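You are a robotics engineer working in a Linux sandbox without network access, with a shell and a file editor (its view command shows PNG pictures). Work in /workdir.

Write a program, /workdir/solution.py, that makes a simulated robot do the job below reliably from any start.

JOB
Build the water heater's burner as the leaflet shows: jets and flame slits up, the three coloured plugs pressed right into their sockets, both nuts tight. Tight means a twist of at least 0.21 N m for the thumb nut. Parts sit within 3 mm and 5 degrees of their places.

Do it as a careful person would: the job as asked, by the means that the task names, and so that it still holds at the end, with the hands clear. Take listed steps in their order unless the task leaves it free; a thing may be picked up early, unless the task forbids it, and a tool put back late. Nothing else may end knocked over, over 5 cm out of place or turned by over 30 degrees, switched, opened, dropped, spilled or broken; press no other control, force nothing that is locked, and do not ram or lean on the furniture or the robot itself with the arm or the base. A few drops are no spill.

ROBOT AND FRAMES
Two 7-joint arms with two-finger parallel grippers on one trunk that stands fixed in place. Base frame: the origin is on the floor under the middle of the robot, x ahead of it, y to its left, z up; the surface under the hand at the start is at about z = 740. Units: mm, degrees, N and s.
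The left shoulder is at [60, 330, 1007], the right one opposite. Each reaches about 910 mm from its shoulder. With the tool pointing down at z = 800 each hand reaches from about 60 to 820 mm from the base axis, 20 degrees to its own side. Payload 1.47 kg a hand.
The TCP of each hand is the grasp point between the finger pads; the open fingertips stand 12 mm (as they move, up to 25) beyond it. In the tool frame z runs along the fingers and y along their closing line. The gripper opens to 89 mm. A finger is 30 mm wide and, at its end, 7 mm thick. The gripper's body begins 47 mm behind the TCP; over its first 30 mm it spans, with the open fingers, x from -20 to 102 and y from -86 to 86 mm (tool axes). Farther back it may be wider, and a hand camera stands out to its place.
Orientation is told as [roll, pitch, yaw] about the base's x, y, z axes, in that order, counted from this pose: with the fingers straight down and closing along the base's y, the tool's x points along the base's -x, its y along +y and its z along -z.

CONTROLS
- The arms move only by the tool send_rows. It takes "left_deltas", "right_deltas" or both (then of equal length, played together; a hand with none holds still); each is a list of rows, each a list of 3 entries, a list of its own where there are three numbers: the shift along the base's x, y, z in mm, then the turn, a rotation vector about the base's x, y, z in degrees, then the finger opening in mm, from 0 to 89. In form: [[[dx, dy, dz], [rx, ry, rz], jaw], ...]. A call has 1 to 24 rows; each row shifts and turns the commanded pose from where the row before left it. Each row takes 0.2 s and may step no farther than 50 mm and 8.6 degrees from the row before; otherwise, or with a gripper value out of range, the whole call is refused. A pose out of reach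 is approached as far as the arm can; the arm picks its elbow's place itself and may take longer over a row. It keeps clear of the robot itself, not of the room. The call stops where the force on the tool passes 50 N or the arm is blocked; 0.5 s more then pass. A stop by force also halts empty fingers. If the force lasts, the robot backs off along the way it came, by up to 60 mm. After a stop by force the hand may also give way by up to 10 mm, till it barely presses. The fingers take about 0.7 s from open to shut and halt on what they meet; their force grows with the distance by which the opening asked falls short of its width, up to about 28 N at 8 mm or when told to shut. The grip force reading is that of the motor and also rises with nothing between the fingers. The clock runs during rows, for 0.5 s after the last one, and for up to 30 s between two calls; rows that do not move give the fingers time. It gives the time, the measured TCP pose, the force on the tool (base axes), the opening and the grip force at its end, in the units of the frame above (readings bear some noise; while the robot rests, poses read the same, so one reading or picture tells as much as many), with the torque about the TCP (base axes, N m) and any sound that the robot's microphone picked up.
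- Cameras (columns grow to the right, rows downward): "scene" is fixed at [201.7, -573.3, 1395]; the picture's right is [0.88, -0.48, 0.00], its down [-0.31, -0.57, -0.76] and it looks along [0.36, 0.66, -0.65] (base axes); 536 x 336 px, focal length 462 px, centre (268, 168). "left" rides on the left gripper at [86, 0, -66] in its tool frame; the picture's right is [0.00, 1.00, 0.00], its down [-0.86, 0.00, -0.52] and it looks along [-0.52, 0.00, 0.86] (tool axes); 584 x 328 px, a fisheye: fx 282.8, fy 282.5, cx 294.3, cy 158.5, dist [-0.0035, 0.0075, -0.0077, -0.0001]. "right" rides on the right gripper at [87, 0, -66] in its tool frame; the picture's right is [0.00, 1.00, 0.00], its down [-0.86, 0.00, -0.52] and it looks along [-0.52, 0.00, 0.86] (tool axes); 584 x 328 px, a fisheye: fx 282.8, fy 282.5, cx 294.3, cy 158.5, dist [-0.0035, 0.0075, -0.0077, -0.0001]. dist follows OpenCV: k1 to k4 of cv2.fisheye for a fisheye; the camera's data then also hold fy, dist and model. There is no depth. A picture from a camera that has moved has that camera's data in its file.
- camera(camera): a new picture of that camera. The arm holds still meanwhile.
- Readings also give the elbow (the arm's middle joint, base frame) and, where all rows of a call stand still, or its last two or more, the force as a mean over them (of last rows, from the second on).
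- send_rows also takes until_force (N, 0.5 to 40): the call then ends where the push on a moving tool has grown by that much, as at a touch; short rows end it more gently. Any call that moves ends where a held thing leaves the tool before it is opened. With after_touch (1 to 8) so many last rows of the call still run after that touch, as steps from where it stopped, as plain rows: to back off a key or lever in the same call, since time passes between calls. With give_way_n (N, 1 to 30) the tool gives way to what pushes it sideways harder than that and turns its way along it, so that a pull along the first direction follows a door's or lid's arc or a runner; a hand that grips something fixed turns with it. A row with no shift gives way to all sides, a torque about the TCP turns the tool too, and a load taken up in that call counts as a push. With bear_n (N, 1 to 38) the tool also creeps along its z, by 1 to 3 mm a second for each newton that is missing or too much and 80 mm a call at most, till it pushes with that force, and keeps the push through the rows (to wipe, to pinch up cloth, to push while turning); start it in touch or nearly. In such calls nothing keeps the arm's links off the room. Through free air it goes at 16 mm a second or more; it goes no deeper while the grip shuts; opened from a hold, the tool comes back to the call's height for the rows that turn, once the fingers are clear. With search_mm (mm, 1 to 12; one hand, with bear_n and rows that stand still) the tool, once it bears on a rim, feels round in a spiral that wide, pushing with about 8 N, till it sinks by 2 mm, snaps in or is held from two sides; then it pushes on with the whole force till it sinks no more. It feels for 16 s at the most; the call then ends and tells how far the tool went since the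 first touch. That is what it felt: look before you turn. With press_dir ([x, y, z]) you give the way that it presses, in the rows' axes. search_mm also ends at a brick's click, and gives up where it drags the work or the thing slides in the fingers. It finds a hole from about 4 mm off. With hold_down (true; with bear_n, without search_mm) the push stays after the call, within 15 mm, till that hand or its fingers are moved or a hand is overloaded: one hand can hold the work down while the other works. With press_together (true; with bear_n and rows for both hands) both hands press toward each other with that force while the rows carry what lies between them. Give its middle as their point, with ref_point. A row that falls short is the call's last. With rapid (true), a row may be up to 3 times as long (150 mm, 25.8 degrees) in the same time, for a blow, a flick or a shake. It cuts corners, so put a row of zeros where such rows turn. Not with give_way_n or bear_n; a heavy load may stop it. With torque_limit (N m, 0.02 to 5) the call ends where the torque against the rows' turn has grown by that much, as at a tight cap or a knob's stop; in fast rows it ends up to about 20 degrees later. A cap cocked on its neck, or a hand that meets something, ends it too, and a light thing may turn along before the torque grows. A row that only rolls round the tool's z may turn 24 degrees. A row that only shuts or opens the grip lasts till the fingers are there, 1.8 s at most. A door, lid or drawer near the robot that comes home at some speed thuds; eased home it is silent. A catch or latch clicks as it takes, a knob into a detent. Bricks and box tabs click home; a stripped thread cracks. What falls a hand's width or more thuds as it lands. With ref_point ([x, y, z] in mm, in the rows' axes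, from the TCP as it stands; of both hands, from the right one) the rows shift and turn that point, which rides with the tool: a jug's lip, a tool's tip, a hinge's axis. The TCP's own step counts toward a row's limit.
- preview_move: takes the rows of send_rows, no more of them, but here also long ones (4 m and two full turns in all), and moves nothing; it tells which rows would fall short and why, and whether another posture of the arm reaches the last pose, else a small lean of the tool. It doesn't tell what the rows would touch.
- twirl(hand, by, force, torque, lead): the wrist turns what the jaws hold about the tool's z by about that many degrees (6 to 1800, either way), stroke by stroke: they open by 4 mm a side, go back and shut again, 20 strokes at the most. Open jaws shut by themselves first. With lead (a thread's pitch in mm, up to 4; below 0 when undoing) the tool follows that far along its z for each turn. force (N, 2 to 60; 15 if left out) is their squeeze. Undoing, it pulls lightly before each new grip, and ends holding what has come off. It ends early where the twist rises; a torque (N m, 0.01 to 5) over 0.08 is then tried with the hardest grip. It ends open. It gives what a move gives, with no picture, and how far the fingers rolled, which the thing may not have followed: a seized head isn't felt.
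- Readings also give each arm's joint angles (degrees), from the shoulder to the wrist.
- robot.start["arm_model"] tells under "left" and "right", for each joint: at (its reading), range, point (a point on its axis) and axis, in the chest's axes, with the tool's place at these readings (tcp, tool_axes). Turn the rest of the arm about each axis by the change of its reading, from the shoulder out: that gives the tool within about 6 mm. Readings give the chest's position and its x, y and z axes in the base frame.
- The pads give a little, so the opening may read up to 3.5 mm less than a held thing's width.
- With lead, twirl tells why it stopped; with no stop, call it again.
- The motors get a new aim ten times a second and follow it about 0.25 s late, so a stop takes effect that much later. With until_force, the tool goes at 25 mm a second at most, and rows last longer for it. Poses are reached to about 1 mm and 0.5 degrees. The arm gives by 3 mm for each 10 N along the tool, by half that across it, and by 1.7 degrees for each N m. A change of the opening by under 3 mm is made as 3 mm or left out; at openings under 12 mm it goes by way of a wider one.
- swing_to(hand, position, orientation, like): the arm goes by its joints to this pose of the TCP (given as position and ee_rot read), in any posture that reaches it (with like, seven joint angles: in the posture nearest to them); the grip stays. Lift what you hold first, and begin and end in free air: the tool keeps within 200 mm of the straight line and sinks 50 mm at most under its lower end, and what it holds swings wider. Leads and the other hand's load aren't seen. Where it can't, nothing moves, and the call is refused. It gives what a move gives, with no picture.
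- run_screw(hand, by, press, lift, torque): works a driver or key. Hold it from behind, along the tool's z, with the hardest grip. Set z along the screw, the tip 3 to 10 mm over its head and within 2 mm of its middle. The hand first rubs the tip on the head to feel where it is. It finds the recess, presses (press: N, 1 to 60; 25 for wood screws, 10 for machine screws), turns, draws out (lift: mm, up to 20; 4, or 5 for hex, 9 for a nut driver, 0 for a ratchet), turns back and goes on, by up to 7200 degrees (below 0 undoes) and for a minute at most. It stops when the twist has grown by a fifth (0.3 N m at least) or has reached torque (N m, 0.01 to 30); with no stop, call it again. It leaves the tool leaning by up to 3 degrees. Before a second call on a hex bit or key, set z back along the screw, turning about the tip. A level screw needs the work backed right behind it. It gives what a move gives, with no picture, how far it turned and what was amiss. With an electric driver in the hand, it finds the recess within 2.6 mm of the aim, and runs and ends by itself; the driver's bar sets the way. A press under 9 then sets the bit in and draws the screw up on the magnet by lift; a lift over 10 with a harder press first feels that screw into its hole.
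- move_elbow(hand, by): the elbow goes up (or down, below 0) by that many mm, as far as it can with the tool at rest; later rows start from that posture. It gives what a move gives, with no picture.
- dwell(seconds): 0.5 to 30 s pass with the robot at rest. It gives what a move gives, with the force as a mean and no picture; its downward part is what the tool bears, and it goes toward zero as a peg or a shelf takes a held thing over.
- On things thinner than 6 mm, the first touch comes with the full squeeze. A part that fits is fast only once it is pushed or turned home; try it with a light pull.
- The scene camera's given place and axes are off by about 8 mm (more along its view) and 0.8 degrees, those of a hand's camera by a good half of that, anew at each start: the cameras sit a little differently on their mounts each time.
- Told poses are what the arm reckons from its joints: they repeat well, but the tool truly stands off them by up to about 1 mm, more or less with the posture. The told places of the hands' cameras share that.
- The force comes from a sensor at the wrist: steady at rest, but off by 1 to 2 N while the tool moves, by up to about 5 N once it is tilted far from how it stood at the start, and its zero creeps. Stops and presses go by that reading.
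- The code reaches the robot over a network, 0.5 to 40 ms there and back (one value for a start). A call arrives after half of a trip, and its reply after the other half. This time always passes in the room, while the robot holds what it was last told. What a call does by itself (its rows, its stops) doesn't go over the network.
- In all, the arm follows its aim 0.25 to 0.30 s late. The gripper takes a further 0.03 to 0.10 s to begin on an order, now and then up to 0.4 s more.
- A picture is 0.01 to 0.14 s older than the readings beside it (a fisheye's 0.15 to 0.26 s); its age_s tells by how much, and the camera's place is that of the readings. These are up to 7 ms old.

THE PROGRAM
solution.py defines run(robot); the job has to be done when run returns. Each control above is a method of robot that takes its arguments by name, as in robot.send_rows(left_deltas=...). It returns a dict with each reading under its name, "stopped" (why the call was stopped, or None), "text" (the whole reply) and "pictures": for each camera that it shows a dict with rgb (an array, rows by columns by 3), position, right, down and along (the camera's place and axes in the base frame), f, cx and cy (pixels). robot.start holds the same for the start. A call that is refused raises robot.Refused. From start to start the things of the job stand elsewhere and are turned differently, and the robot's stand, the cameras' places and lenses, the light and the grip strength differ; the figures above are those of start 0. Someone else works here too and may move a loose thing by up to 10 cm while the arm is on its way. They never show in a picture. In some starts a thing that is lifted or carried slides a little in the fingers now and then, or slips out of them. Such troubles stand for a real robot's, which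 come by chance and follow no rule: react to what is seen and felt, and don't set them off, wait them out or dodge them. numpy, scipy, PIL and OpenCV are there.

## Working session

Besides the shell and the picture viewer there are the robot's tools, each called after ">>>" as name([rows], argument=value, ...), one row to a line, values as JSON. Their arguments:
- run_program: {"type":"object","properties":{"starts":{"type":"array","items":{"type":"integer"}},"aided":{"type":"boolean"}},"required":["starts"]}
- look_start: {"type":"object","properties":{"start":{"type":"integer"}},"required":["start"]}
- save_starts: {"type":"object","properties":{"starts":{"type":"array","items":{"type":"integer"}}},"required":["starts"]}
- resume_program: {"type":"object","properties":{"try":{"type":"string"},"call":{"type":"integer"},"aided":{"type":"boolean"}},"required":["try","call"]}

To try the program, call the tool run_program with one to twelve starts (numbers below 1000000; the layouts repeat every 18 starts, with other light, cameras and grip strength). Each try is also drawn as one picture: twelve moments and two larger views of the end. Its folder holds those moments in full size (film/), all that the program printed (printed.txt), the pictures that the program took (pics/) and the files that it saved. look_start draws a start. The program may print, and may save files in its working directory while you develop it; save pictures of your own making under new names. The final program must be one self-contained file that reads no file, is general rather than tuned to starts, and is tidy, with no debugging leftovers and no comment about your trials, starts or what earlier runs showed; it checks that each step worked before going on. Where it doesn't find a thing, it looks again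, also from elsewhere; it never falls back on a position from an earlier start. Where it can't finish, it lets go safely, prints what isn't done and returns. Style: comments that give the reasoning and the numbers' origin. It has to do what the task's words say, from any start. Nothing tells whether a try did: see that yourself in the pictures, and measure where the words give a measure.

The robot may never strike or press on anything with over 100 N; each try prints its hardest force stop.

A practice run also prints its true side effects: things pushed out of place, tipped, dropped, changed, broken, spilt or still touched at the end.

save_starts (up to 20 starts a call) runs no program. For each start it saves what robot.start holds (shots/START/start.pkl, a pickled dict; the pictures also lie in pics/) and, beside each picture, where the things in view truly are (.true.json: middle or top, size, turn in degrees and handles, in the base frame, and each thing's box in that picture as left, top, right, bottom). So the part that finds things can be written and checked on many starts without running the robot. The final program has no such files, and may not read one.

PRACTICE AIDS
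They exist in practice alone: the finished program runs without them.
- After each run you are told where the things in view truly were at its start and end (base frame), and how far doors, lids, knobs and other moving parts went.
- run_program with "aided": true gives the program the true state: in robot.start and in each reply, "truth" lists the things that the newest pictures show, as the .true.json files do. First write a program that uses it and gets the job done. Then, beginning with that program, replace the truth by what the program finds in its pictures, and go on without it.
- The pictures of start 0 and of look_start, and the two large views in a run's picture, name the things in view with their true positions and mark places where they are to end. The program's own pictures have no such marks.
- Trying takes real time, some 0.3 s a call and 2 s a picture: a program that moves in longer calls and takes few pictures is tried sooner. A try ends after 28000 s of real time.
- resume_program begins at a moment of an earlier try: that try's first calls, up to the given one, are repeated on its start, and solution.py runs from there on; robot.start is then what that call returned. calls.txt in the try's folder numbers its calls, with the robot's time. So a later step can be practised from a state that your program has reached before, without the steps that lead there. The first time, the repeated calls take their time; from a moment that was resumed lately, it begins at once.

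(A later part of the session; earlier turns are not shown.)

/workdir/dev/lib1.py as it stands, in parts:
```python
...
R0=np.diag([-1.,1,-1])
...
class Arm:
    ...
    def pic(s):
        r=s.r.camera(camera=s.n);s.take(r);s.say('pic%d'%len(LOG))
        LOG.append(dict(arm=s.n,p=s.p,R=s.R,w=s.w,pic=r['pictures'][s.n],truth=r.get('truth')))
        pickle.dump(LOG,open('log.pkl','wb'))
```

>>> run_program(starts=[12], aided=true)

```text
start 12: the program crashed; ended at 7 s after 5 calls; force stops 0; side effects: none; picture: runs/004_start12/film.png
truly, at the start (base frame, mm): burner frame middle [555.0, 50.0, 794.0], turned -90.0 degrees; jet manifold middle [682.0, 54.0, 753.0], turned -89.0 degrees; burner bar middle [539.0, 297.0, 775.0], turned -101.0 degrees; burner bar middle [532.0, 263.0, 775.0], turned -101.0 degrees; burner bar middle [526.0, 230.0, 775.0], turned -101.0 degrees; burner bar middle [527.0, -116.0, 775.0], turned -96.0 degrees; burner bar middle [523.0, -150.0, 775.0], turned -96.0 degrees; burner bar middle [520.0, -184.0, 775.0], turned -96.0 degrees; clamp strap middle [739.0, 72.0, 756.0], turned -88.0 degrees; thumb nut middle [710.0, 290.0, 747.0], turned -73.0 degrees; thumb nut middle [637.0, 264.0, 747.0], turned 80.0 degrees; pilot nozzle middle [384.0, -27.0, 747.0], turned -46.0 degrees; spark plug middle [757.0, -92.0, 748.0], turned 159.0 degrees; flame probe middle [714.0, -210.0, 747.0], turned 31.0 degrees; slotted block middle [523.0, -150.0, 751.0], turned -96.0 degrees; filter housing middle [503.0, -300.0, 793.0], turned 90.0 degrees
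truly, at the end (base frame, mm): burner frame middle [555.0, 50.0, 794.0], turned -90.0 degrees; jet manifold middle [682.0, 54.0, 753.0], turned -89.0 degrees; burner bar middle [539.0, 297.0, 775.0], turned -101.0 degrees; burner bar middle [532.0, 263.0, 775.0], turned -101.0 degrees; burner bar middle [526.0, 230.0, 775.0], turned -101.0 degrees; burner bar middle [527.0, -116.0, 775.0], turned -96.0 degrees; burner bar middle [523.0, -150.0, 775.0], turned -96.0 degrees; burner bar middle [520.0, -184.0, 775.0], turned -96.0 degrees; clamp strap middle [739.0, 72.0, 756.0], turned -88.0 degrees; thumb nut middle [710.0, 290.0, 747.0], turned -73.0 degrees; thumb nut middle [637.0, 264.0, 747.0], turned 80.0 degrees; pilot nozzle middle [384.0, -27.0, 747.0], turned -46.0 degrees; spark plug middle [757.0, -92.0, 748.0], turned 159.0 degrees; flame probe middle [714.0, -210.0, 747.0], turned 31.0 degrees; slotted block middle [523.0, -150.0, 751.0], turned -96.0 degrees; filter housing middle [503.0, -300.0, 793.0], turned 90.0 degrees
 4.4 p [ 419.3 -200.1  999.4] rpy [  0.2   0.  -30.2] f [ 0.   0.  -0.1] tq [-0.01, 0.0, -0.01] w 88.8 0.0 q [  24.  -18.   -3.  130.   -1.   68. -129.]
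Traceback (most recent call last):
  File "solution.py", line 102, in run
    A.pic()
    ~~~~~^^
  File "solution.py", line 93, in pic
    r=s.r.camera(camera=s.n);s.take(r);s.say('pic%d'%len(LOG))
                             ~~~~~~^^^
  File "solution.py", line 58, in take
    s.p=np.array(rep[s.n+'_position'],float);s.R=R_of(rep[s.n+'_ee_rot'])
                 ~~~^^^^^^^^^^^^^^^^^
KeyError: 'right_position'
```

```bash
cd /workdir; sed -i 's/r=s.r.camera(camera=s.n);s.take(r);s.say/s.by([0,0,0],n=1);r=s.r.camera(camera=s.n);s.say/' dev/lib1.py solution.py
```

```text
(no output)
```

>>> run_program(starts=[12], aided=true)

```text
start 12: the program ran to its end; ended at 180 s after 130 calls; force stops 0; side effects: none; picture: runs/005_start12/film.png
truly, at the start (base frame, mm): burner frame middle [555.0, 50.0, 794.0], turned -90.0 degrees; jet manifold middle [682.0, 54.0, 753.0], turned -89.0 degrees; burner bar middle [539.0, 297.0, 775.0], turned -101.0 degrees; burner bar middle [532.0, 263.0, 775.0], turned -101.0 degrees; burner bar middle [526.0, 230.0, 775.0], turned -101.0 degrees; burner bar middle [527.0, -116.0, 775.0], turned -96.0 degrees; burner bar middle [523.0, -150.0, 775.0], turned -96.0 degrees; burner bar middle [520.0, -184.0, 775.0], turned -96.0 degrees; clamp strap middle [739.0, 72.0, 756.0], turned -88.0 degrees; thumb nut middle [710.0, 290.0, 747.0], turned -73.0 degrees; thumb nut middle [637.0, 264.0, 747.0], turned 80.0 degrees; pilot nozzle middle [384.0, -27.0, 747.0], turned -46.0 degrees; spark plug middle [757.0, -92.0, 748.0], turned 159.0 degrees; flame probe middle [714.0, -210.0, 747.0], turned 31.0 degrees; slotted block middle [523.0, -150.0, 751.0], turned -96.0 degrees; filter housing middle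 [503.0, -300.0, 793.0], turned 90.0 degrees
truly, at the end (base frame, mm): burner frame middle [555.0, 50.0, 794.0], turned -90.0 degrees; jet manifold middle [682.0, 54.0, 753.0], turned -89.0 degrees; burner bar middle [539.0, 297.0, 775.0], turned -101.0 degrees; burner bar middle [534.0, 263.0, 775.0], turned -101.0 degrees; burner bar middle [526.0, 230.0, 775.0], turned -101.0 degrees; burner bar middle [527.0, -116.0, 775.0], turned -96.0 degrees; burner bar middle [523.0, -150.0, 775.0], turned -96.0 degrees; burner bar middle [520.0, -184.0, 775.0], turned -96.0 degrees; clamp strap middle [739.0, 72.0, 756.0], turned -88.0 degrees; thumb nut middle [710.0, 290.0, 747.0], turned -73.0 degrees; thumb nut middle [637.0, 264.0, 747.0], turned 80.0 degrees; pilot nozzle middle [384.0, -27.0, 747.0], turned -46.0 degrees; spark plug middle [757.0, -92.0, 748.0], turned 159.0 degrees; flame probe middle [714.0, -210.0, 747.0], turned 31.0 degrees; strap rest middle [739.0, 72.0, 746.0], turned -88.0 degrees; burner leaflet middle [880.0, 47.0, 873.0], turned -90.0 degrees
  48. -15.]
pic17 117.0 p [530.7  79.2 879.6] rpy [ -0.2  10.  -45.3] f [-0.4  0.3 -0.3] tq [-0.04, -0.05, 0.0] w 88.8 0.1 q [  38.   36.   -1.   82.   12.   64. -102.]
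pic18 120.0 p [553.7   0.  860.6] rpy [ 0.1 10.2  0.3] f [-0.3  0.2  0. ] tq [-0.04, -0.05, 0.02] w 88.8 0.0 q [  28.   37.    5.   82.    2.   70. -149.]
pic19 122.0 p [542.2 100.1 859.5] rpy [0.1 9.8 0.1] f [-0.1  0.3 -0.3] tq [-0.04, -0.01, 0.01] w 88.8 0.0 q [  36.   49.    6.   62.    2.   77. -140.]
pic20 126.0 p [438.9  50.9 845.8] rpy [ -0.2 -34.9   0.1] f [ 0.2 -0.1  0.5] tq [0.0, 0.06, 0.01] w 88.8 0.1 q [ 54.  14.  -3. 127. -62.  29. -76.]
pic21 128.1 p [436.6  -1.2 845.2] rpy [ -0.  -35.2   9.9] f [0.2 0.3 0.3] tq [-0.05, 0.05, -0.02] w 88.8 0.0 q [ 49.   8.  -7. 137. -76.  17. -78.]
pic22 130.7 p [436.4 101.  844.6] rpy [ -0.  -35.2 -10. ] f [ 0.3 -0.1  0.5] tq [0.02, 0.06, 0.01] w 88.8 0.0 q [ 60.  23.  -3. 114. -52.  41. -72.]
pic23 134.9 p [ 513.  -150.9  850.1] rpy [-0.2  9.9 -0.1] f [-0.3  0.3 -0.3] tq [-0.04, -0.04, 0.01] w 88.8 0.0 q [  23.   18.   -3.  112.    5.   59. -163.]
pic24 142.0 p [ 528.2 -150.2  850. ] rpy [-1.0e-01  9.9e+00  1.8e+02] f [0.2 0.2 0. ] tq [-0.03, 0.02, -0.01] w 88.8 0.1 q [ 51.  11. -29. 129.   3.  32.  20.]
pic25 146.0 p [ 523.1 -150.3  847.3] rpy [  0.2   5.3 -90. ] f [-0.2  0.4 -0.2] tq [-0.05, -0.03, 0.0] w 88.8 0.1 q [ 32.  13. -13. 122.  12.  43. -79.]
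pic26 153.2 p [ 522.8 -163.5  873.4] rpy [-0.1 14.6 90.1] f [ 0.2  0.1 -0.2] tq [-0.03, 0.03, 0.0] w 88.8 0.0 q [ 65.  20. -43. 114.  -0.  57. 113.]
pic27 157.6 p [ 632.1 -150.1  839.1] rpy [  0.   20.4 179.6] f [0.1 0.  0.2] tq [0.0, 0.02, 0.0] w 88.8 0.1 q [ 39.  25. -21. 116.   3.  22.  19.]
pic28 162.1 p [ 660.8 -157.5  858.5] rpy [  0.   19.6 -89.9] f [-0.3  0.5 -0.2] tq [-0.06, -0.05, -0.02] w 88.8 0.0 q [ -1.  34.  14.  91.  14.  53. -88.]
no ik [660, 0, 970] -45 0
no ik [640, 40, 960] 0 -10
pic29 168.8 p [636.6 272.  819.4] rpy [-0.3 10.  89.6] f [-0.2  0.2  0.2] tq [-0.02, -0.04, 0.01] w 88.8 0.0 q [  36.   38.  -40.   99.   41.   57. -113.]
pic30 173.4 p [632.4 249.9 809. ] rpy [   0.3   20.1 -179.9] f [ 0.5 -0.2  0.3] tq [0.03, 0.07, 0.0] w 88.8 0.1 q [ 63.  41. -56. 117.  61.  30. -32.]
pic31 175.8 p [661.5 119.6 868.7] rpy [  -0.2   20.  -179.9] f [0.3 0.1 0.5] tq [-0.02, 0.07, -0.02] w 88.8 0.0 q [ 72.  47. -62. 102.  50.  42.  -8.]
pic32 180.0 p [700.7  74.1 894.2] rpy [  0.3   0.1 -89.8] f [0.2 0.2 0. ] tq [-0.03, 0.01, 0.01] w 88.8 0.1 q [ 46.  65. -62.  50.  52.  87.  94.]
```

```bash
cd /workdir; ls . runs/005*; cat runs/005*/printed.txt | cut -c1-260
```

```text
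.:
dev
pics
runs
shots
solution.py
start0

runs/005_start12:
calls.txt
film
film.png
log.pkl
pics
printed.txt
solution.py
 4.4 p [ 419.5 -200.   999.7] rpy [  0.2   0.  -30.2] f [ 0.   0.  -0.1] tq [-0.01, 0.01, -0.01] w 88.8 0.0 q [  24.  -18.   -3.  130.   -1.   68. -129.]
pic0 7.9 p [ 400.1 -179.6  790.3] rpy [  0.   0. -30.] f [-0.1  0.   0.1] tq [0.0, -0.02, 0.0] w 88.8 0.0 q [  25.    2.   -1.  149.    0.   29. -126.]
   ! stopped in row 22 (right hand): the force on the tool changed by as much as was asked; the commanded pose now lies on the row's line, as far along as the tool got ["stopped in row 22 (right hand): the force on the tool changed by as much as was asked; the
touch 89 13.0 p [ 400.6 -179.5  752.4] rpy [  0.   0. -30.] f [-0.3  0.1  0.6] tq [-0.02, -0.03, 0.01] w 88.8 0.2 q [  25.    9.   -1.  149.    0.   22. -126.]
pic1 16.3 p [ 399.7 -181.1  789.6] rpy [  0.   0. -30.] f [-0.2  0.1  0. ] tq [-0.03, -0.02, 0.0] w 60.0 0.1 q [  25.    2.   -1.  149.    0.   29. -126.]
   ! stopped in row 17 (right hand): the force on the tool changed by as much as was asked; the commanded pose now lies on the row's line, as far along as the tool got ["stopped in row 17 (right hand): the force on the tool changed by as much as was asked; the
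touch 60 20.3 p [ 400.  -180.7  761.2] rpy [  0.   0. -30.] f [-0.4  0.3  0.2] tq [-0.05, -0.06, 0.0] w 60.0 0.2 q [  24.    7.   -1.  150.    0.   23. -126.]
pic2 23.6 p [ 399.4 -180.   789.6] rpy [ -0.1   0.1 -30. ] f [-0.2  0.2  0. ] tq [-0.03, -0.04, 0.0] w 40.0 0.1 q [  24.    2.   -0.  149.    0.   29. -126.]
   ! stopped in row 16 (right hand): the force on the tool changed by as much as was asked; the commanded pose now lies on the row's line, as far along as the tool got ["stopped in row 16 (right hand): the force on the tool changed by as much as was asked; the
touch 40 27.3 p [ 399.4 -179.6  764.5] rpy [ -0.1   0.1 -30. ] f [-0.4 -0.2  0.8] tq [-0.03, -0.04, 0.0] w 39.6 0.1 q [  24.    6.   -0.  149.    0.   24. -126.]
pic3 30.6 p [ 400.4 -180.1  789.6] rpy [ -0.1   0.1 -30. ] f [-0.4  0.1  0. ] tq [-0.02, -0.06, 0.0] w 27.6 0.0 q [  24.    2.   -0.  149.    0.   29. -126.]
   ! stopped in row 15 (right hand): the force on the tool changed by as much as was asked; the commanded pose now lies on the row's line, as far along as the tool got ["stopped in row 15 (right hand): the force on the tool changed by as much as was asked; the
touch 28 34.2 p [ 400.6 -179.9  765.3] rpy [ -0.1   0.1 -30. ] f [-0.5 -0.1  0.6] tq [0.0, -0.05, 0.01] w 27.6 0.1 q [  24.    6.    0.  149.    0.   24. -126.]
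pic4 37.5 p [ 399.9 -180.1  790. ] rpy [  0.2  -0.2 -30. ] f [-0.3  0.1 -0.2] tq [-0.02, -0.05, -0.01] w 14.8 0.0 q [  24.    2.    0.  150.   -0.   29. -126.]
   ! stopped in row 15 (right hand): the force on the tool changed by as much as was asked; the commanded pose now lies on the row's line, as far along as the tool got ["stopped in row 15 (right hand): the force on the tool changed by as much as was asked; the
touch 15 41.1 p [ 399.1 -180.6  765.4] rpy [  0.1  -0.2 -30. ] f [-0.2 -0.1  0.7] tq [-0.01, -0.02, 0.0] w 14.8 0.7 q [  24.    6.    0.  150.   -0.   24. -126.]
pic5 44.4 p [ 400.6 -180.   789.4] rpy [ -0.1   0.  -30. ] f [-0.3  0.1 -0.2] tq [-0.02, -0.05, 0.01] w 0.0 23.0 q [  23.    2.    0.  149.   -0.   29. -126.]
   ! stopped in row 16 (right hand): the force on the tool changed by as much as was asked; the commanded pose now lies on the row's line, as far along as the tool got ["stopped in row 16 (right hand): the force on the tool changed by as much as was asked; the
touch 0 48.1 p [ 401.1 -180.1  764.8] rpy [ -0.1   0.  -30. ] f [-0.4 -0.1  0.5] tq [0.01, -0.04, 0.0] w 0.0 22.8 q [  23.    7.    1.  149.   -0.   24. -126.]
3 more 49.3 p [ 401.2 -180.1  764.7] rpy [ -0.1   0.  -30. ] f [-3.2 -1.4  7.8] tq [-0.03, 0.03, 0.0] w 0.0 21.9 q [  23.    7.    1.  149.   -0.   24. -126.]
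zero 50.5 p [ 401.2 -180.1  764.7] rpy [ -0.1   0.  -30. ] f [-3.  -1.3  7.9] tq [-0.05, 0.04, 0.0] w 0.0 22.2 q [  23.    7.    1.  149.   -0.   24. -126.]
1 more 51.2 p [ 401.2 -180.1  764.7] rpy [ -0.1   0.  -30. ] f [-4.1 -1.8 10.6] tq [-0.05, 0.05, 0.01] w 0.0 23.1 q [  23.    7.    1.  149.   -0.   24. -126.]
1 back 52.0 p [ 401.2 -180.1  764.7] rpy [ -0.1   0.  -30. ] f [-3.1 -1.3  7.8] tq [-0.04, 0.02, 0.0] w 0.0 23.0 q [  23.    7.    1.  149.   -0.   24. -126.]
pic6 58.5 p [413.3 -27.  779.8] rpy [ 0.2  9.9 -0. ] f [-0.4  0.1 -0.3] tq [0.0, -0.05, 0.0] w 88.8 0.1 q [  30.   22.    9.  122.    4.   45. -145.]
pic7 60.5 p [426.9 -59.7 790.5] rpy [ 0.1 -9.9  0. ] f [0.  0.1 0.3] tq [-0.02, -0.01, 0.0] w 88.8 0.0 q [  36.   12.    1.  138.  -16.   23. -129.]
pic8 69.9 p [382.2 -15.5 776.1] rpy [-0.3 15.  90.1] f [-0.1  0.  -0.1] tq [-0.01, -0.02, 0.0] w 88.8 0.0 q [ 87.  28. -40. 122.  10.  48. 132.]
pic9 77.3 p [384.4 -45.  773. ] rpy [  0.1  14.9 -90.2] f [-0.1  0.3 -0.1] tq [-0.04, -0.03, 0.0] w 88.8 0.0 q [ 37.  11.   4. 143.  34.  19. -82.]
pic10 82.9 p [506.8  49.8 893.9] rpy [-0.3  0.2 -0.1] f [-0.3  0.1 -0.1] tq [-0.02, -0.05, 0.0] w 88.8 0.1 q [  34.   26.    7.   94.   -4.   60. -137.]
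pic11 85.1 p [558.3  50.3 898.3] rpy [ 0.2 19.6  0. ] f [-0.6  0.3 -0.3] tq [-0.05, -0.06, 0.01] w 88.8 0.1 q [  29.   55.   10.   45.    4.   96. -144.]
pic12 94.5 p [554.8  13.8 891. ] rpy [ 0.1 10.1 90. ] f [-0.1  0.1  0.1] tq [-0.01, -0.01, 0.0] w 88.8 0.2 q [ 70.  44. -47.  80.  23.  74. 113.]
pic13 101.7 p [554.7  65.5 891.1] rpy [ -0.3  10.  -90.1] f [-0.2  0.   0.1] tq [-0.01, -0.03, -0.01] w 88.8 0.2 q [ 43.  32.  -9.  88.  16.  56. -62.]
pic14 105.9 p [567.5  49.9 890. ] rpy [ 1.000e-01  1.030e+01 -1.799e+02] f [-0.2  0.   0.1] tq [0.01, -0.03, 0.0] w 88.8 0.1 q [ 65.  34. -33.  91.  15.  52.  29.]
pic15 108.8 p [547.9  22.3 879.8] rpy [  0.2   9.7 135.2] f [-0.1  0.   0.1] tq [0.0, -0.01, 0.01] w 88.8 0.1 q [ 72.  37. -42.  92.  16.  59.  73.]
pic16 112.8 p [548.   77.5 879.7] rpy [  -0.2   10.  -135.1] f [-0.4  0.1 -0.1] tq [-0.02, -0.06, -0.01] w 88.8 0.0 q [ 57.  31. -21.  94.  16.  48. -15.]
pic17 117.0 p [530.7  79.2 879.6] rpy [ -0.2  10.  -45.3] f [-0.4  0.3 -0.3] tq [-0.04, -0.05, 0.0] w 88.8 0.1 q [  38.   36.   -1.   82.   12.   64. -102.]
pic18 120.0 p [553.7   0.  860.6] rpy [ 0.1 10.2  0.3] f [-0.3  0.2  0. ] tq [-0.04, -0.05, 0.02] w 88.8 0.0 q [  28.   37.    5.   82.    2.   70. -149.]
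pic19 122.0 p [542.2 100.1 859.5] rpy [0.1 9.8 0.1] f [-0.1  0.3 -0.3] tq [-0.04, -0.01, 0.01] w 88.8 0.0 q [  36.   49.    6.   62.    2.   77. -140.]
pic20 126.0 p [438.9  50.9 845.8] rpy [ -0.2 -34.9   0.1] f [ 0.2 -0.1  0.5] tq [0.0, 0.06, 0.01] w 88.8 0.1 q [ 54.  14.  -3. 127. -62.  29. -76.]
pic21 128.1 p [436.6  -1.2 845.2] rpy [ -0.  -35.2   9.9] f [0.2 0.3 0.3] tq [-0.05, 0.05, -0.02] w 88.8 0.0 q [ 49.   8.  -7. 137. -76.  17. -78.]
pic22 130.7 p [436.4 101.  844.6] rpy [ -0.  -35.2 -10. ] f [ 0.3 -0.1  0.5] tq [0.02, 0.06, 0.01] w 88.8 0.0 q [ 60.  23.  -3. 114. -52.  41. -72.]
pic23 134.9 p [ 513.  -150.9  850.1] rpy [-0.2  9.9 -0.1] f [-0.3  0.3 -0.3] tq [-0.04, -0.04, 0.01] w 88.8 0.0 q [  23.   18.   -3.  112.    5.   59. -163.]
pic24 142.0 p [ 528.2 -150.2  850. ] rpy [-1.0e-01  9.9e+00  1.8e+02] f [0.2 0.2 0. ] tq [-0.03, 0.02, -0.01] w 88.8 0.1 q [ 51.  11. -29. 129.   3.  32.  20.]
pic25 146.0 p [ 523.1 -150.3  847.3] rpy [  0.2   5.3 -90. ] f [-0.2  0.4 -0.2] tq [-0.05, -0.03, 0.0] w 88.8 0.1 q [ 32.  13. -13. 122.  12.  43. -79.]
pic26 153.2 p [ 522.8 -163.5  873.4] rpy [-0.1 14.6 90.1] f [ 0.2  0.1 -0.2] tq [-0.03, 0.03, 0.0] w 88.8 0.0 q [ 65.  20. -43. 114.  -0.  57. 113.]
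pic27 157.6 p [ 632.1 -150.1  839.1] rpy [  0.   20.4 179.6] f [0.1 0.  0.2] tq [0.0, 0.02, 0.0] w 88.8 0.1 q [ 39.  25. -21. 116.   3.  22.  19.]
pic28 162.1 p [ 660.8 -157.5  858.5] rpy [  0.   19.6 -89.9] f [-0.3  0.5 -0.2] tq [-0.06, -0.05, -0.02] w 88.8 0.0 q [ -1.  34.  14.  91.  14.  53. -88.]
no ik [660, 0, 970] -45 0
no ik [640, 40, 960] 0 -10
pic29 168.8 p [636.6 272.  819.4] rpy [-0.3 10.  89.6] f [-0.2  0.2  0.2] tq [-0.02, -0.04, 0.01] w 88.8 0.0 q [  36.   38.  -40.   99.   41.   57. -113.]
pic30 173.4 p [632.4 249.9 809. ] rpy [   0.3   20.1 -179.9] f [ 0.5 -0.2  0.3] tq [0.03, 0.07, 0.0] w 88.8 0.1 q [ 63.  41. -56. 117.  61.  30. -32.]
pic31 175.8 p [661.5 119.6 868.7] rpy [  -0.2   20.  -179.9] f [0.3 0.1 0.5] tq [-0.02, 0.07, -0.02] w 88.8 0.0 q [ 72.  47. -62. 102.  50.  42.  -8.]
pic32 180.0 p [700.7  74.1 894.2] rpy [  0.3   0.1 -89.8] f [0.2 0.2 0. ] tq [-0.03, 0.01, 0.01] w 88.8 0.1 q [ 46.  65. -62.  50.  52.  87.  94.]
```

```bash
cd /workdir; cat > dev/logm.py <<'E'
import sys,pickle,cv2,numpy as np
L=pickle.load(open(sys.argv[1],'rb'));cols=int(sys.argv[2]);sc=float(sys.argv[3]);ids=[int(i) for i in sys.argv[4:]]
ims=[]
for i in ids:
    im=L[i]['pic']['rgb'][:,:,::-1];im=(255*(im/255.)**0.75).astype(np.uint8)
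    im=cv2.resize(im,None,fx=sc,fy=sc,interpolation=cv2.INTER_CUBIC);cv2.putText(im,str(i),(5,20),0,0.7,(0,255,255),2);ims.append(im)
while len(ims)%cols: ims.append(ims[0]*0)
cv2.imwrite('/tmp/b.png',np.vstack([np.hstack(ims[i:i+cols]) for i in range(0,len(ims),cols)]))
E
python3 dev/logm.py runs/005_start12/log.pkl 2 1.6 11 12 14 18 20 22
```

```text
(no output)
```

View /tmp/b.png

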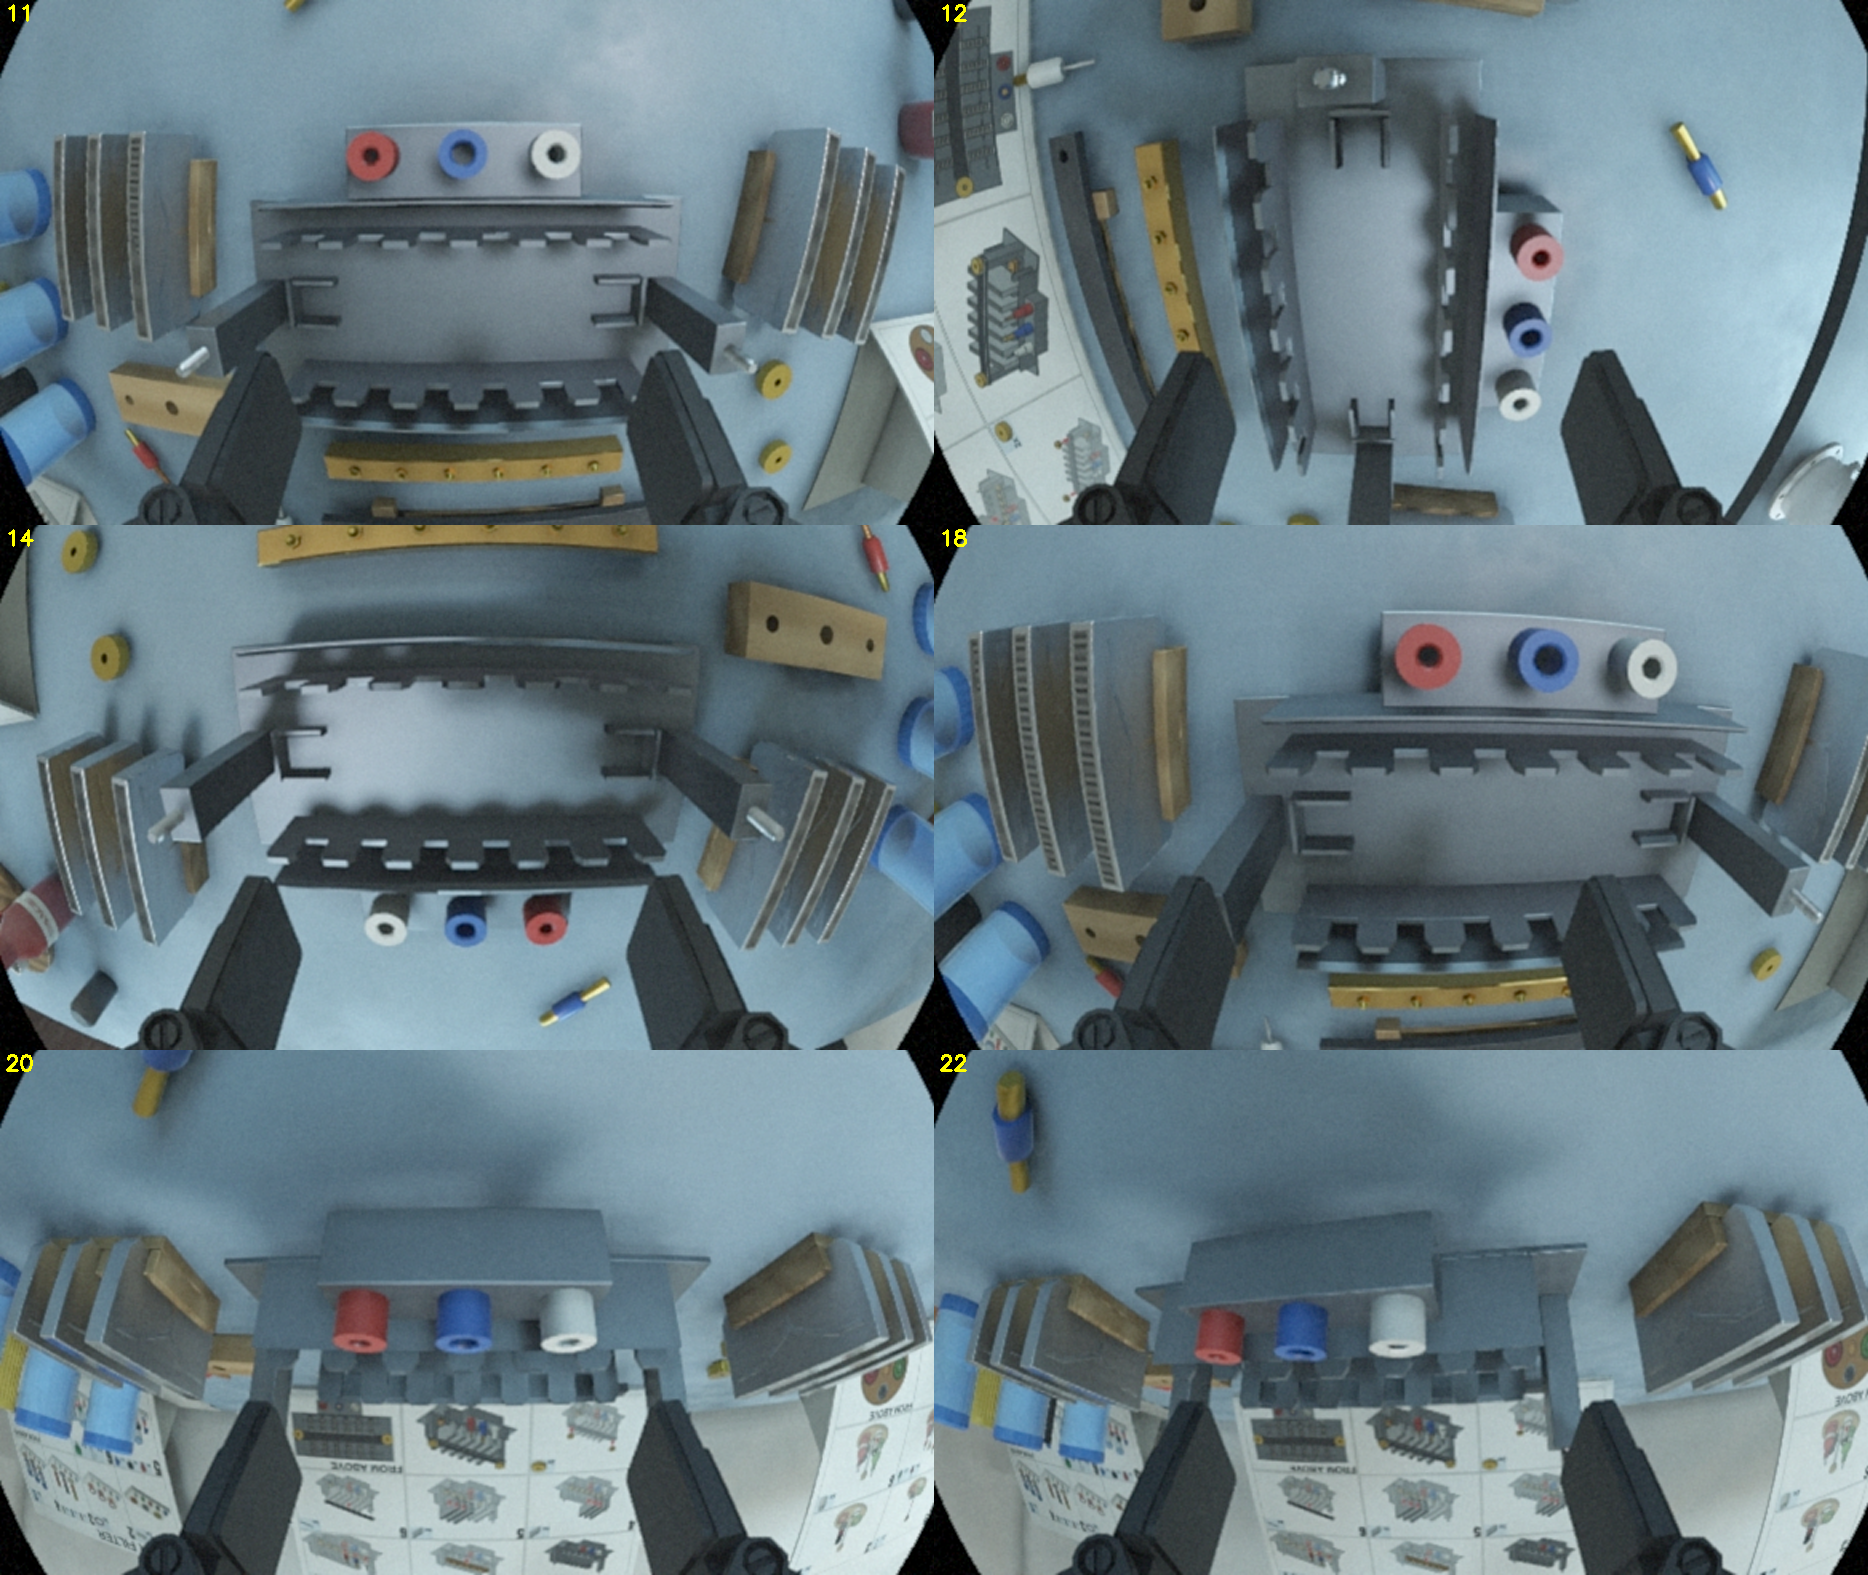

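```bash
cd /workdir/dev; cat > v0.py <<'E'
import numpy as np,cv2,pickle
from scipy.spatial.transform import Rotation as Rot
from scipy.optimize import least_squares
class V:
    def __init__(s,pic,d=np.zeros(6)):
        s.pic=pic;s.R0=np.array([pic['right'],pic['down'],pic['along']]).T;s.C0=np.array(pic['position']);s.set(d)
        s.K=np.array([[pic['f'],0,pic['cx']],[0,pic['fy'],pic['cy']],[0,0,1]]);s.D=np.array(pic['dist'])
    def set(s,d):
        s.R=s.R0@Rot.from_rotvec(d[3:],degrees=True).as_matrix();s.C=s.C0+s.R0@d[:3]
    def proj(s,P):
        X=(np.asarray(P,float)-s.C)@s.R;r=np.hypot(X[...,0],X[...,1])+1e-9;t=np.arctan2(r,X[...,2]);t2=t*t;k=s.D
        td=t*(1+t2*(k[0]+t2*(k[1]+t2*(k[2]+t2*k[3]))))
        return X[...,:2]*(td/r)[...,None]*[s.K[0,0],s.K[1,1]]+s.K[:2,2]
    def ray(s,uv):
        n=cv2.fisheye.undistortPoints(np.array(uv,float).reshape(-1,1,2),s.K,s.D).reshape(-1,2)
        d=np.c_[n,np.ones(len(n))]@s.R.T;return d/np.linalg.norm(d,axis=1)[:,None]
    def at(s,uv,z):
        d=s.ray(uv);return s.C+d*((z-s.C[2])/d[:,2])[:,None]
E
cat > /tmp/t.py <<'E'
import sys;sys.path.insert(0,'/workdir/dev')
from v0 import *
L=pickle.load(open('/workdir/runs/005_start12/log.pkl','rb'))
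off={11:(0,0),12:(934,0),14:(0,525),18:(934,525),20:(0,1050),22:(934,1050)}
pts={'red':{11:(371,156),12:(1541,258),14:(546,929),18:(1429,655),20:(360,1341),22:(1220,1355)},
'blue':{11:(462,154),12:(1531,337),14:(466,930),18:(1549,661),20:(464,1343),22:(1301,1353)},
'white':{11:(556,154),12:(1521,403),14:(386,929),18:(1652,668),20:(568,1341),22:(1398,1348)},
'blkR':{11:(346,127),12:(1562,212),18:(1383,612),20:(318,1285),22:(1180,1312)},
'blkL':{11:(581,124),20:(611,1284),22:(1437,1288),18:(1665,630)},
'baseNR':{11:(251,200),18:(1235,700),20:(226,1262),12:(1481,60)},
'baseNL':{11:(681,199),20:(710,1261),22:(1586,1249)},
'baseFL':{14:(233,648)},'baseFR':{14:(698,648),12:(1246,66)},
'wallNR':{11:(256,206),18:(1262,720),20:(255,1350),12:(1497,119)},
'wallNL':{11:(678,207),18:(1746,728),20:(682,1349),12:(1468,471)},
'studR':{11:(181,371),14:(778,836),12:(1322,78)},'studL':{11:(750,367),14:(153,836),18:(1819,915)},
'combNR':{11:(258,245),18:(1266,770),14:(665,852)},'combNL':{11:(671,240),18:(1741,770),14:(266,856)},
'toothN3a':{11:(450,243),18:(1514,770),14:(484,859)},'toothN3b':{11:(476,243),18:(1548,770),14:(453,859)},
'cradleRN':{11:(338,283),18:(1353,797),14:(604,772),12:(1387,166)},'cradleRF':{11:(335,321),18:(1353,846),14:(606,731),12:(1337,166)},
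'cradleLN':{11:(595,279),18:(1642,796),14:(331,772)},'cradleLF':{11:(593,321),18:(1633,840),14:(327,733)},
'cradleRend':{11:(290,279),18:(1290,794),14:(660,778),12:(1391,112)},
'postR_in_N':{11:(217,327),14:(738,838),12:(1375,105)},'postR_out_N':{11:(188,328),14:(757,834),12:(1375,57)},'postR_in_F':{14:(743,786),12:(1298,104)},
'postL_in_N':{11:(720,320),14:(190,841),18:(1790,869)},'postL_in_F':{11:(711,366),14:(188,789),18:(1772,915)},
'nut1':{11:(777,382),14:(105,659),18:(1770,965)},'nut2':{11:(777,457),14:(74,551)},
'jet1':{11:(355,472),14:(623,541),12:(1150,183),18:(1363,1003)},'jet6':{11:(595,467),14:(292,541)},
'holeL':{11:(171,408),14:(826,634)},
}
pts={k:v for k,v in pts.items() if len(v)>1}
Vs={i:V(L[i]['pic']) for i in off}
def res(x):
    for v in Vs.values(): v.set(x[:6])
    r=[]
    for j,(k,o) in enumerate(pts.items()):
        for i,uv in o.items(): r+=list(Vs[i].proj(x[6+3*j:9+3*j])-((np.array(uv)-off[i]+.5)/1.6-.5))
    return np.array(r)
x=np.r_[np.zeros(6),np.tile([555,50,780.],len(pts))]
s=least_squares(res,x,loss='soft_l1');print(s.x[:6].round(2),np.sqrt(np.mean(s.fun**2)))
r=s.fun;c=0
for j,(k,o) in enumerate(pts.items()):
    print(k,(s.x[6+3*j:9+3*j]-[555,50,740]).round(1),abs(r[c:c+2*len(o)]).max().round(1));c+=2*len(o)
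E
python3 /tmp/t.py; cd ..; python3 dev/logm.py runs/005_start12/log.pkl 2 1.6 5 9 25 27 30 32
```

```text
[ 1.82 -0.12  1.5   0.35  0.14  0.17] 2.8447260011537416
red [-60.7 -40.2  52.4] 1.0
blue [-60.3  -0.2  52.8] 0.7
white [-60.6  40.1  52.7] 1.0
blkR [-74.9 -55.9  35.5] 1.5
blkL [-75.3  56.2  35.3] 1.9
baseNR [ -39.2 -125.4    3.1] 1.1
baseNL [-38.5 126.2   2.9] 0.9
baseFR [  77.1 -125.     4.5] 0.9
wallNR [-38.9 -98.1  49.8] 0.7
wallNL [-38.3  99.8  48.2] 2.7
studR [  19.5 -112.9  109.6] 1.2
studL [ 18.7 113.9 108.5] 1.1
combNR [-20.3 -98.5  48.9] 1.2
combNL [-21.5  98.5  50. ] 0.3
toothN3a [-20.5  -8.2  49.4] 2.8
toothN3b [-20.5   5.2  49.2] 1.1
cradleRN [  7.3 -71.8   9.2] 1.9
cradleRF [ 30.9 -72.5  12. ] 1.9
cradleLN [ 7.5 72.6  8.7] 0.6
cradleLF [30.5 70.8 13.1] 1.4
cradleRend [  4.9 -99.8  12.8] 5.8
postR_in_N [   7.6 -104.8   88.5] 6.5
postR_out_N [   8.1 -119.8   88.6] 1.7
postR_in_F [  31.  -105.7   90. ] 0.6
postL_in_N [  6.9 108.1  88.5] 4.9
postL_in_F [ 29.1 107.3  88.3] 2.4
nut1 [ 83.1 207.   23.7] 37.9
nut2 [157.4 244.6  12.3] 0.4
jet1 [125.5 -70.9  27.5] 1.7
jet6 [126.8  80.1  23.9] 0.4
holeL [  95.6 -202.    23.5] 0.2
```

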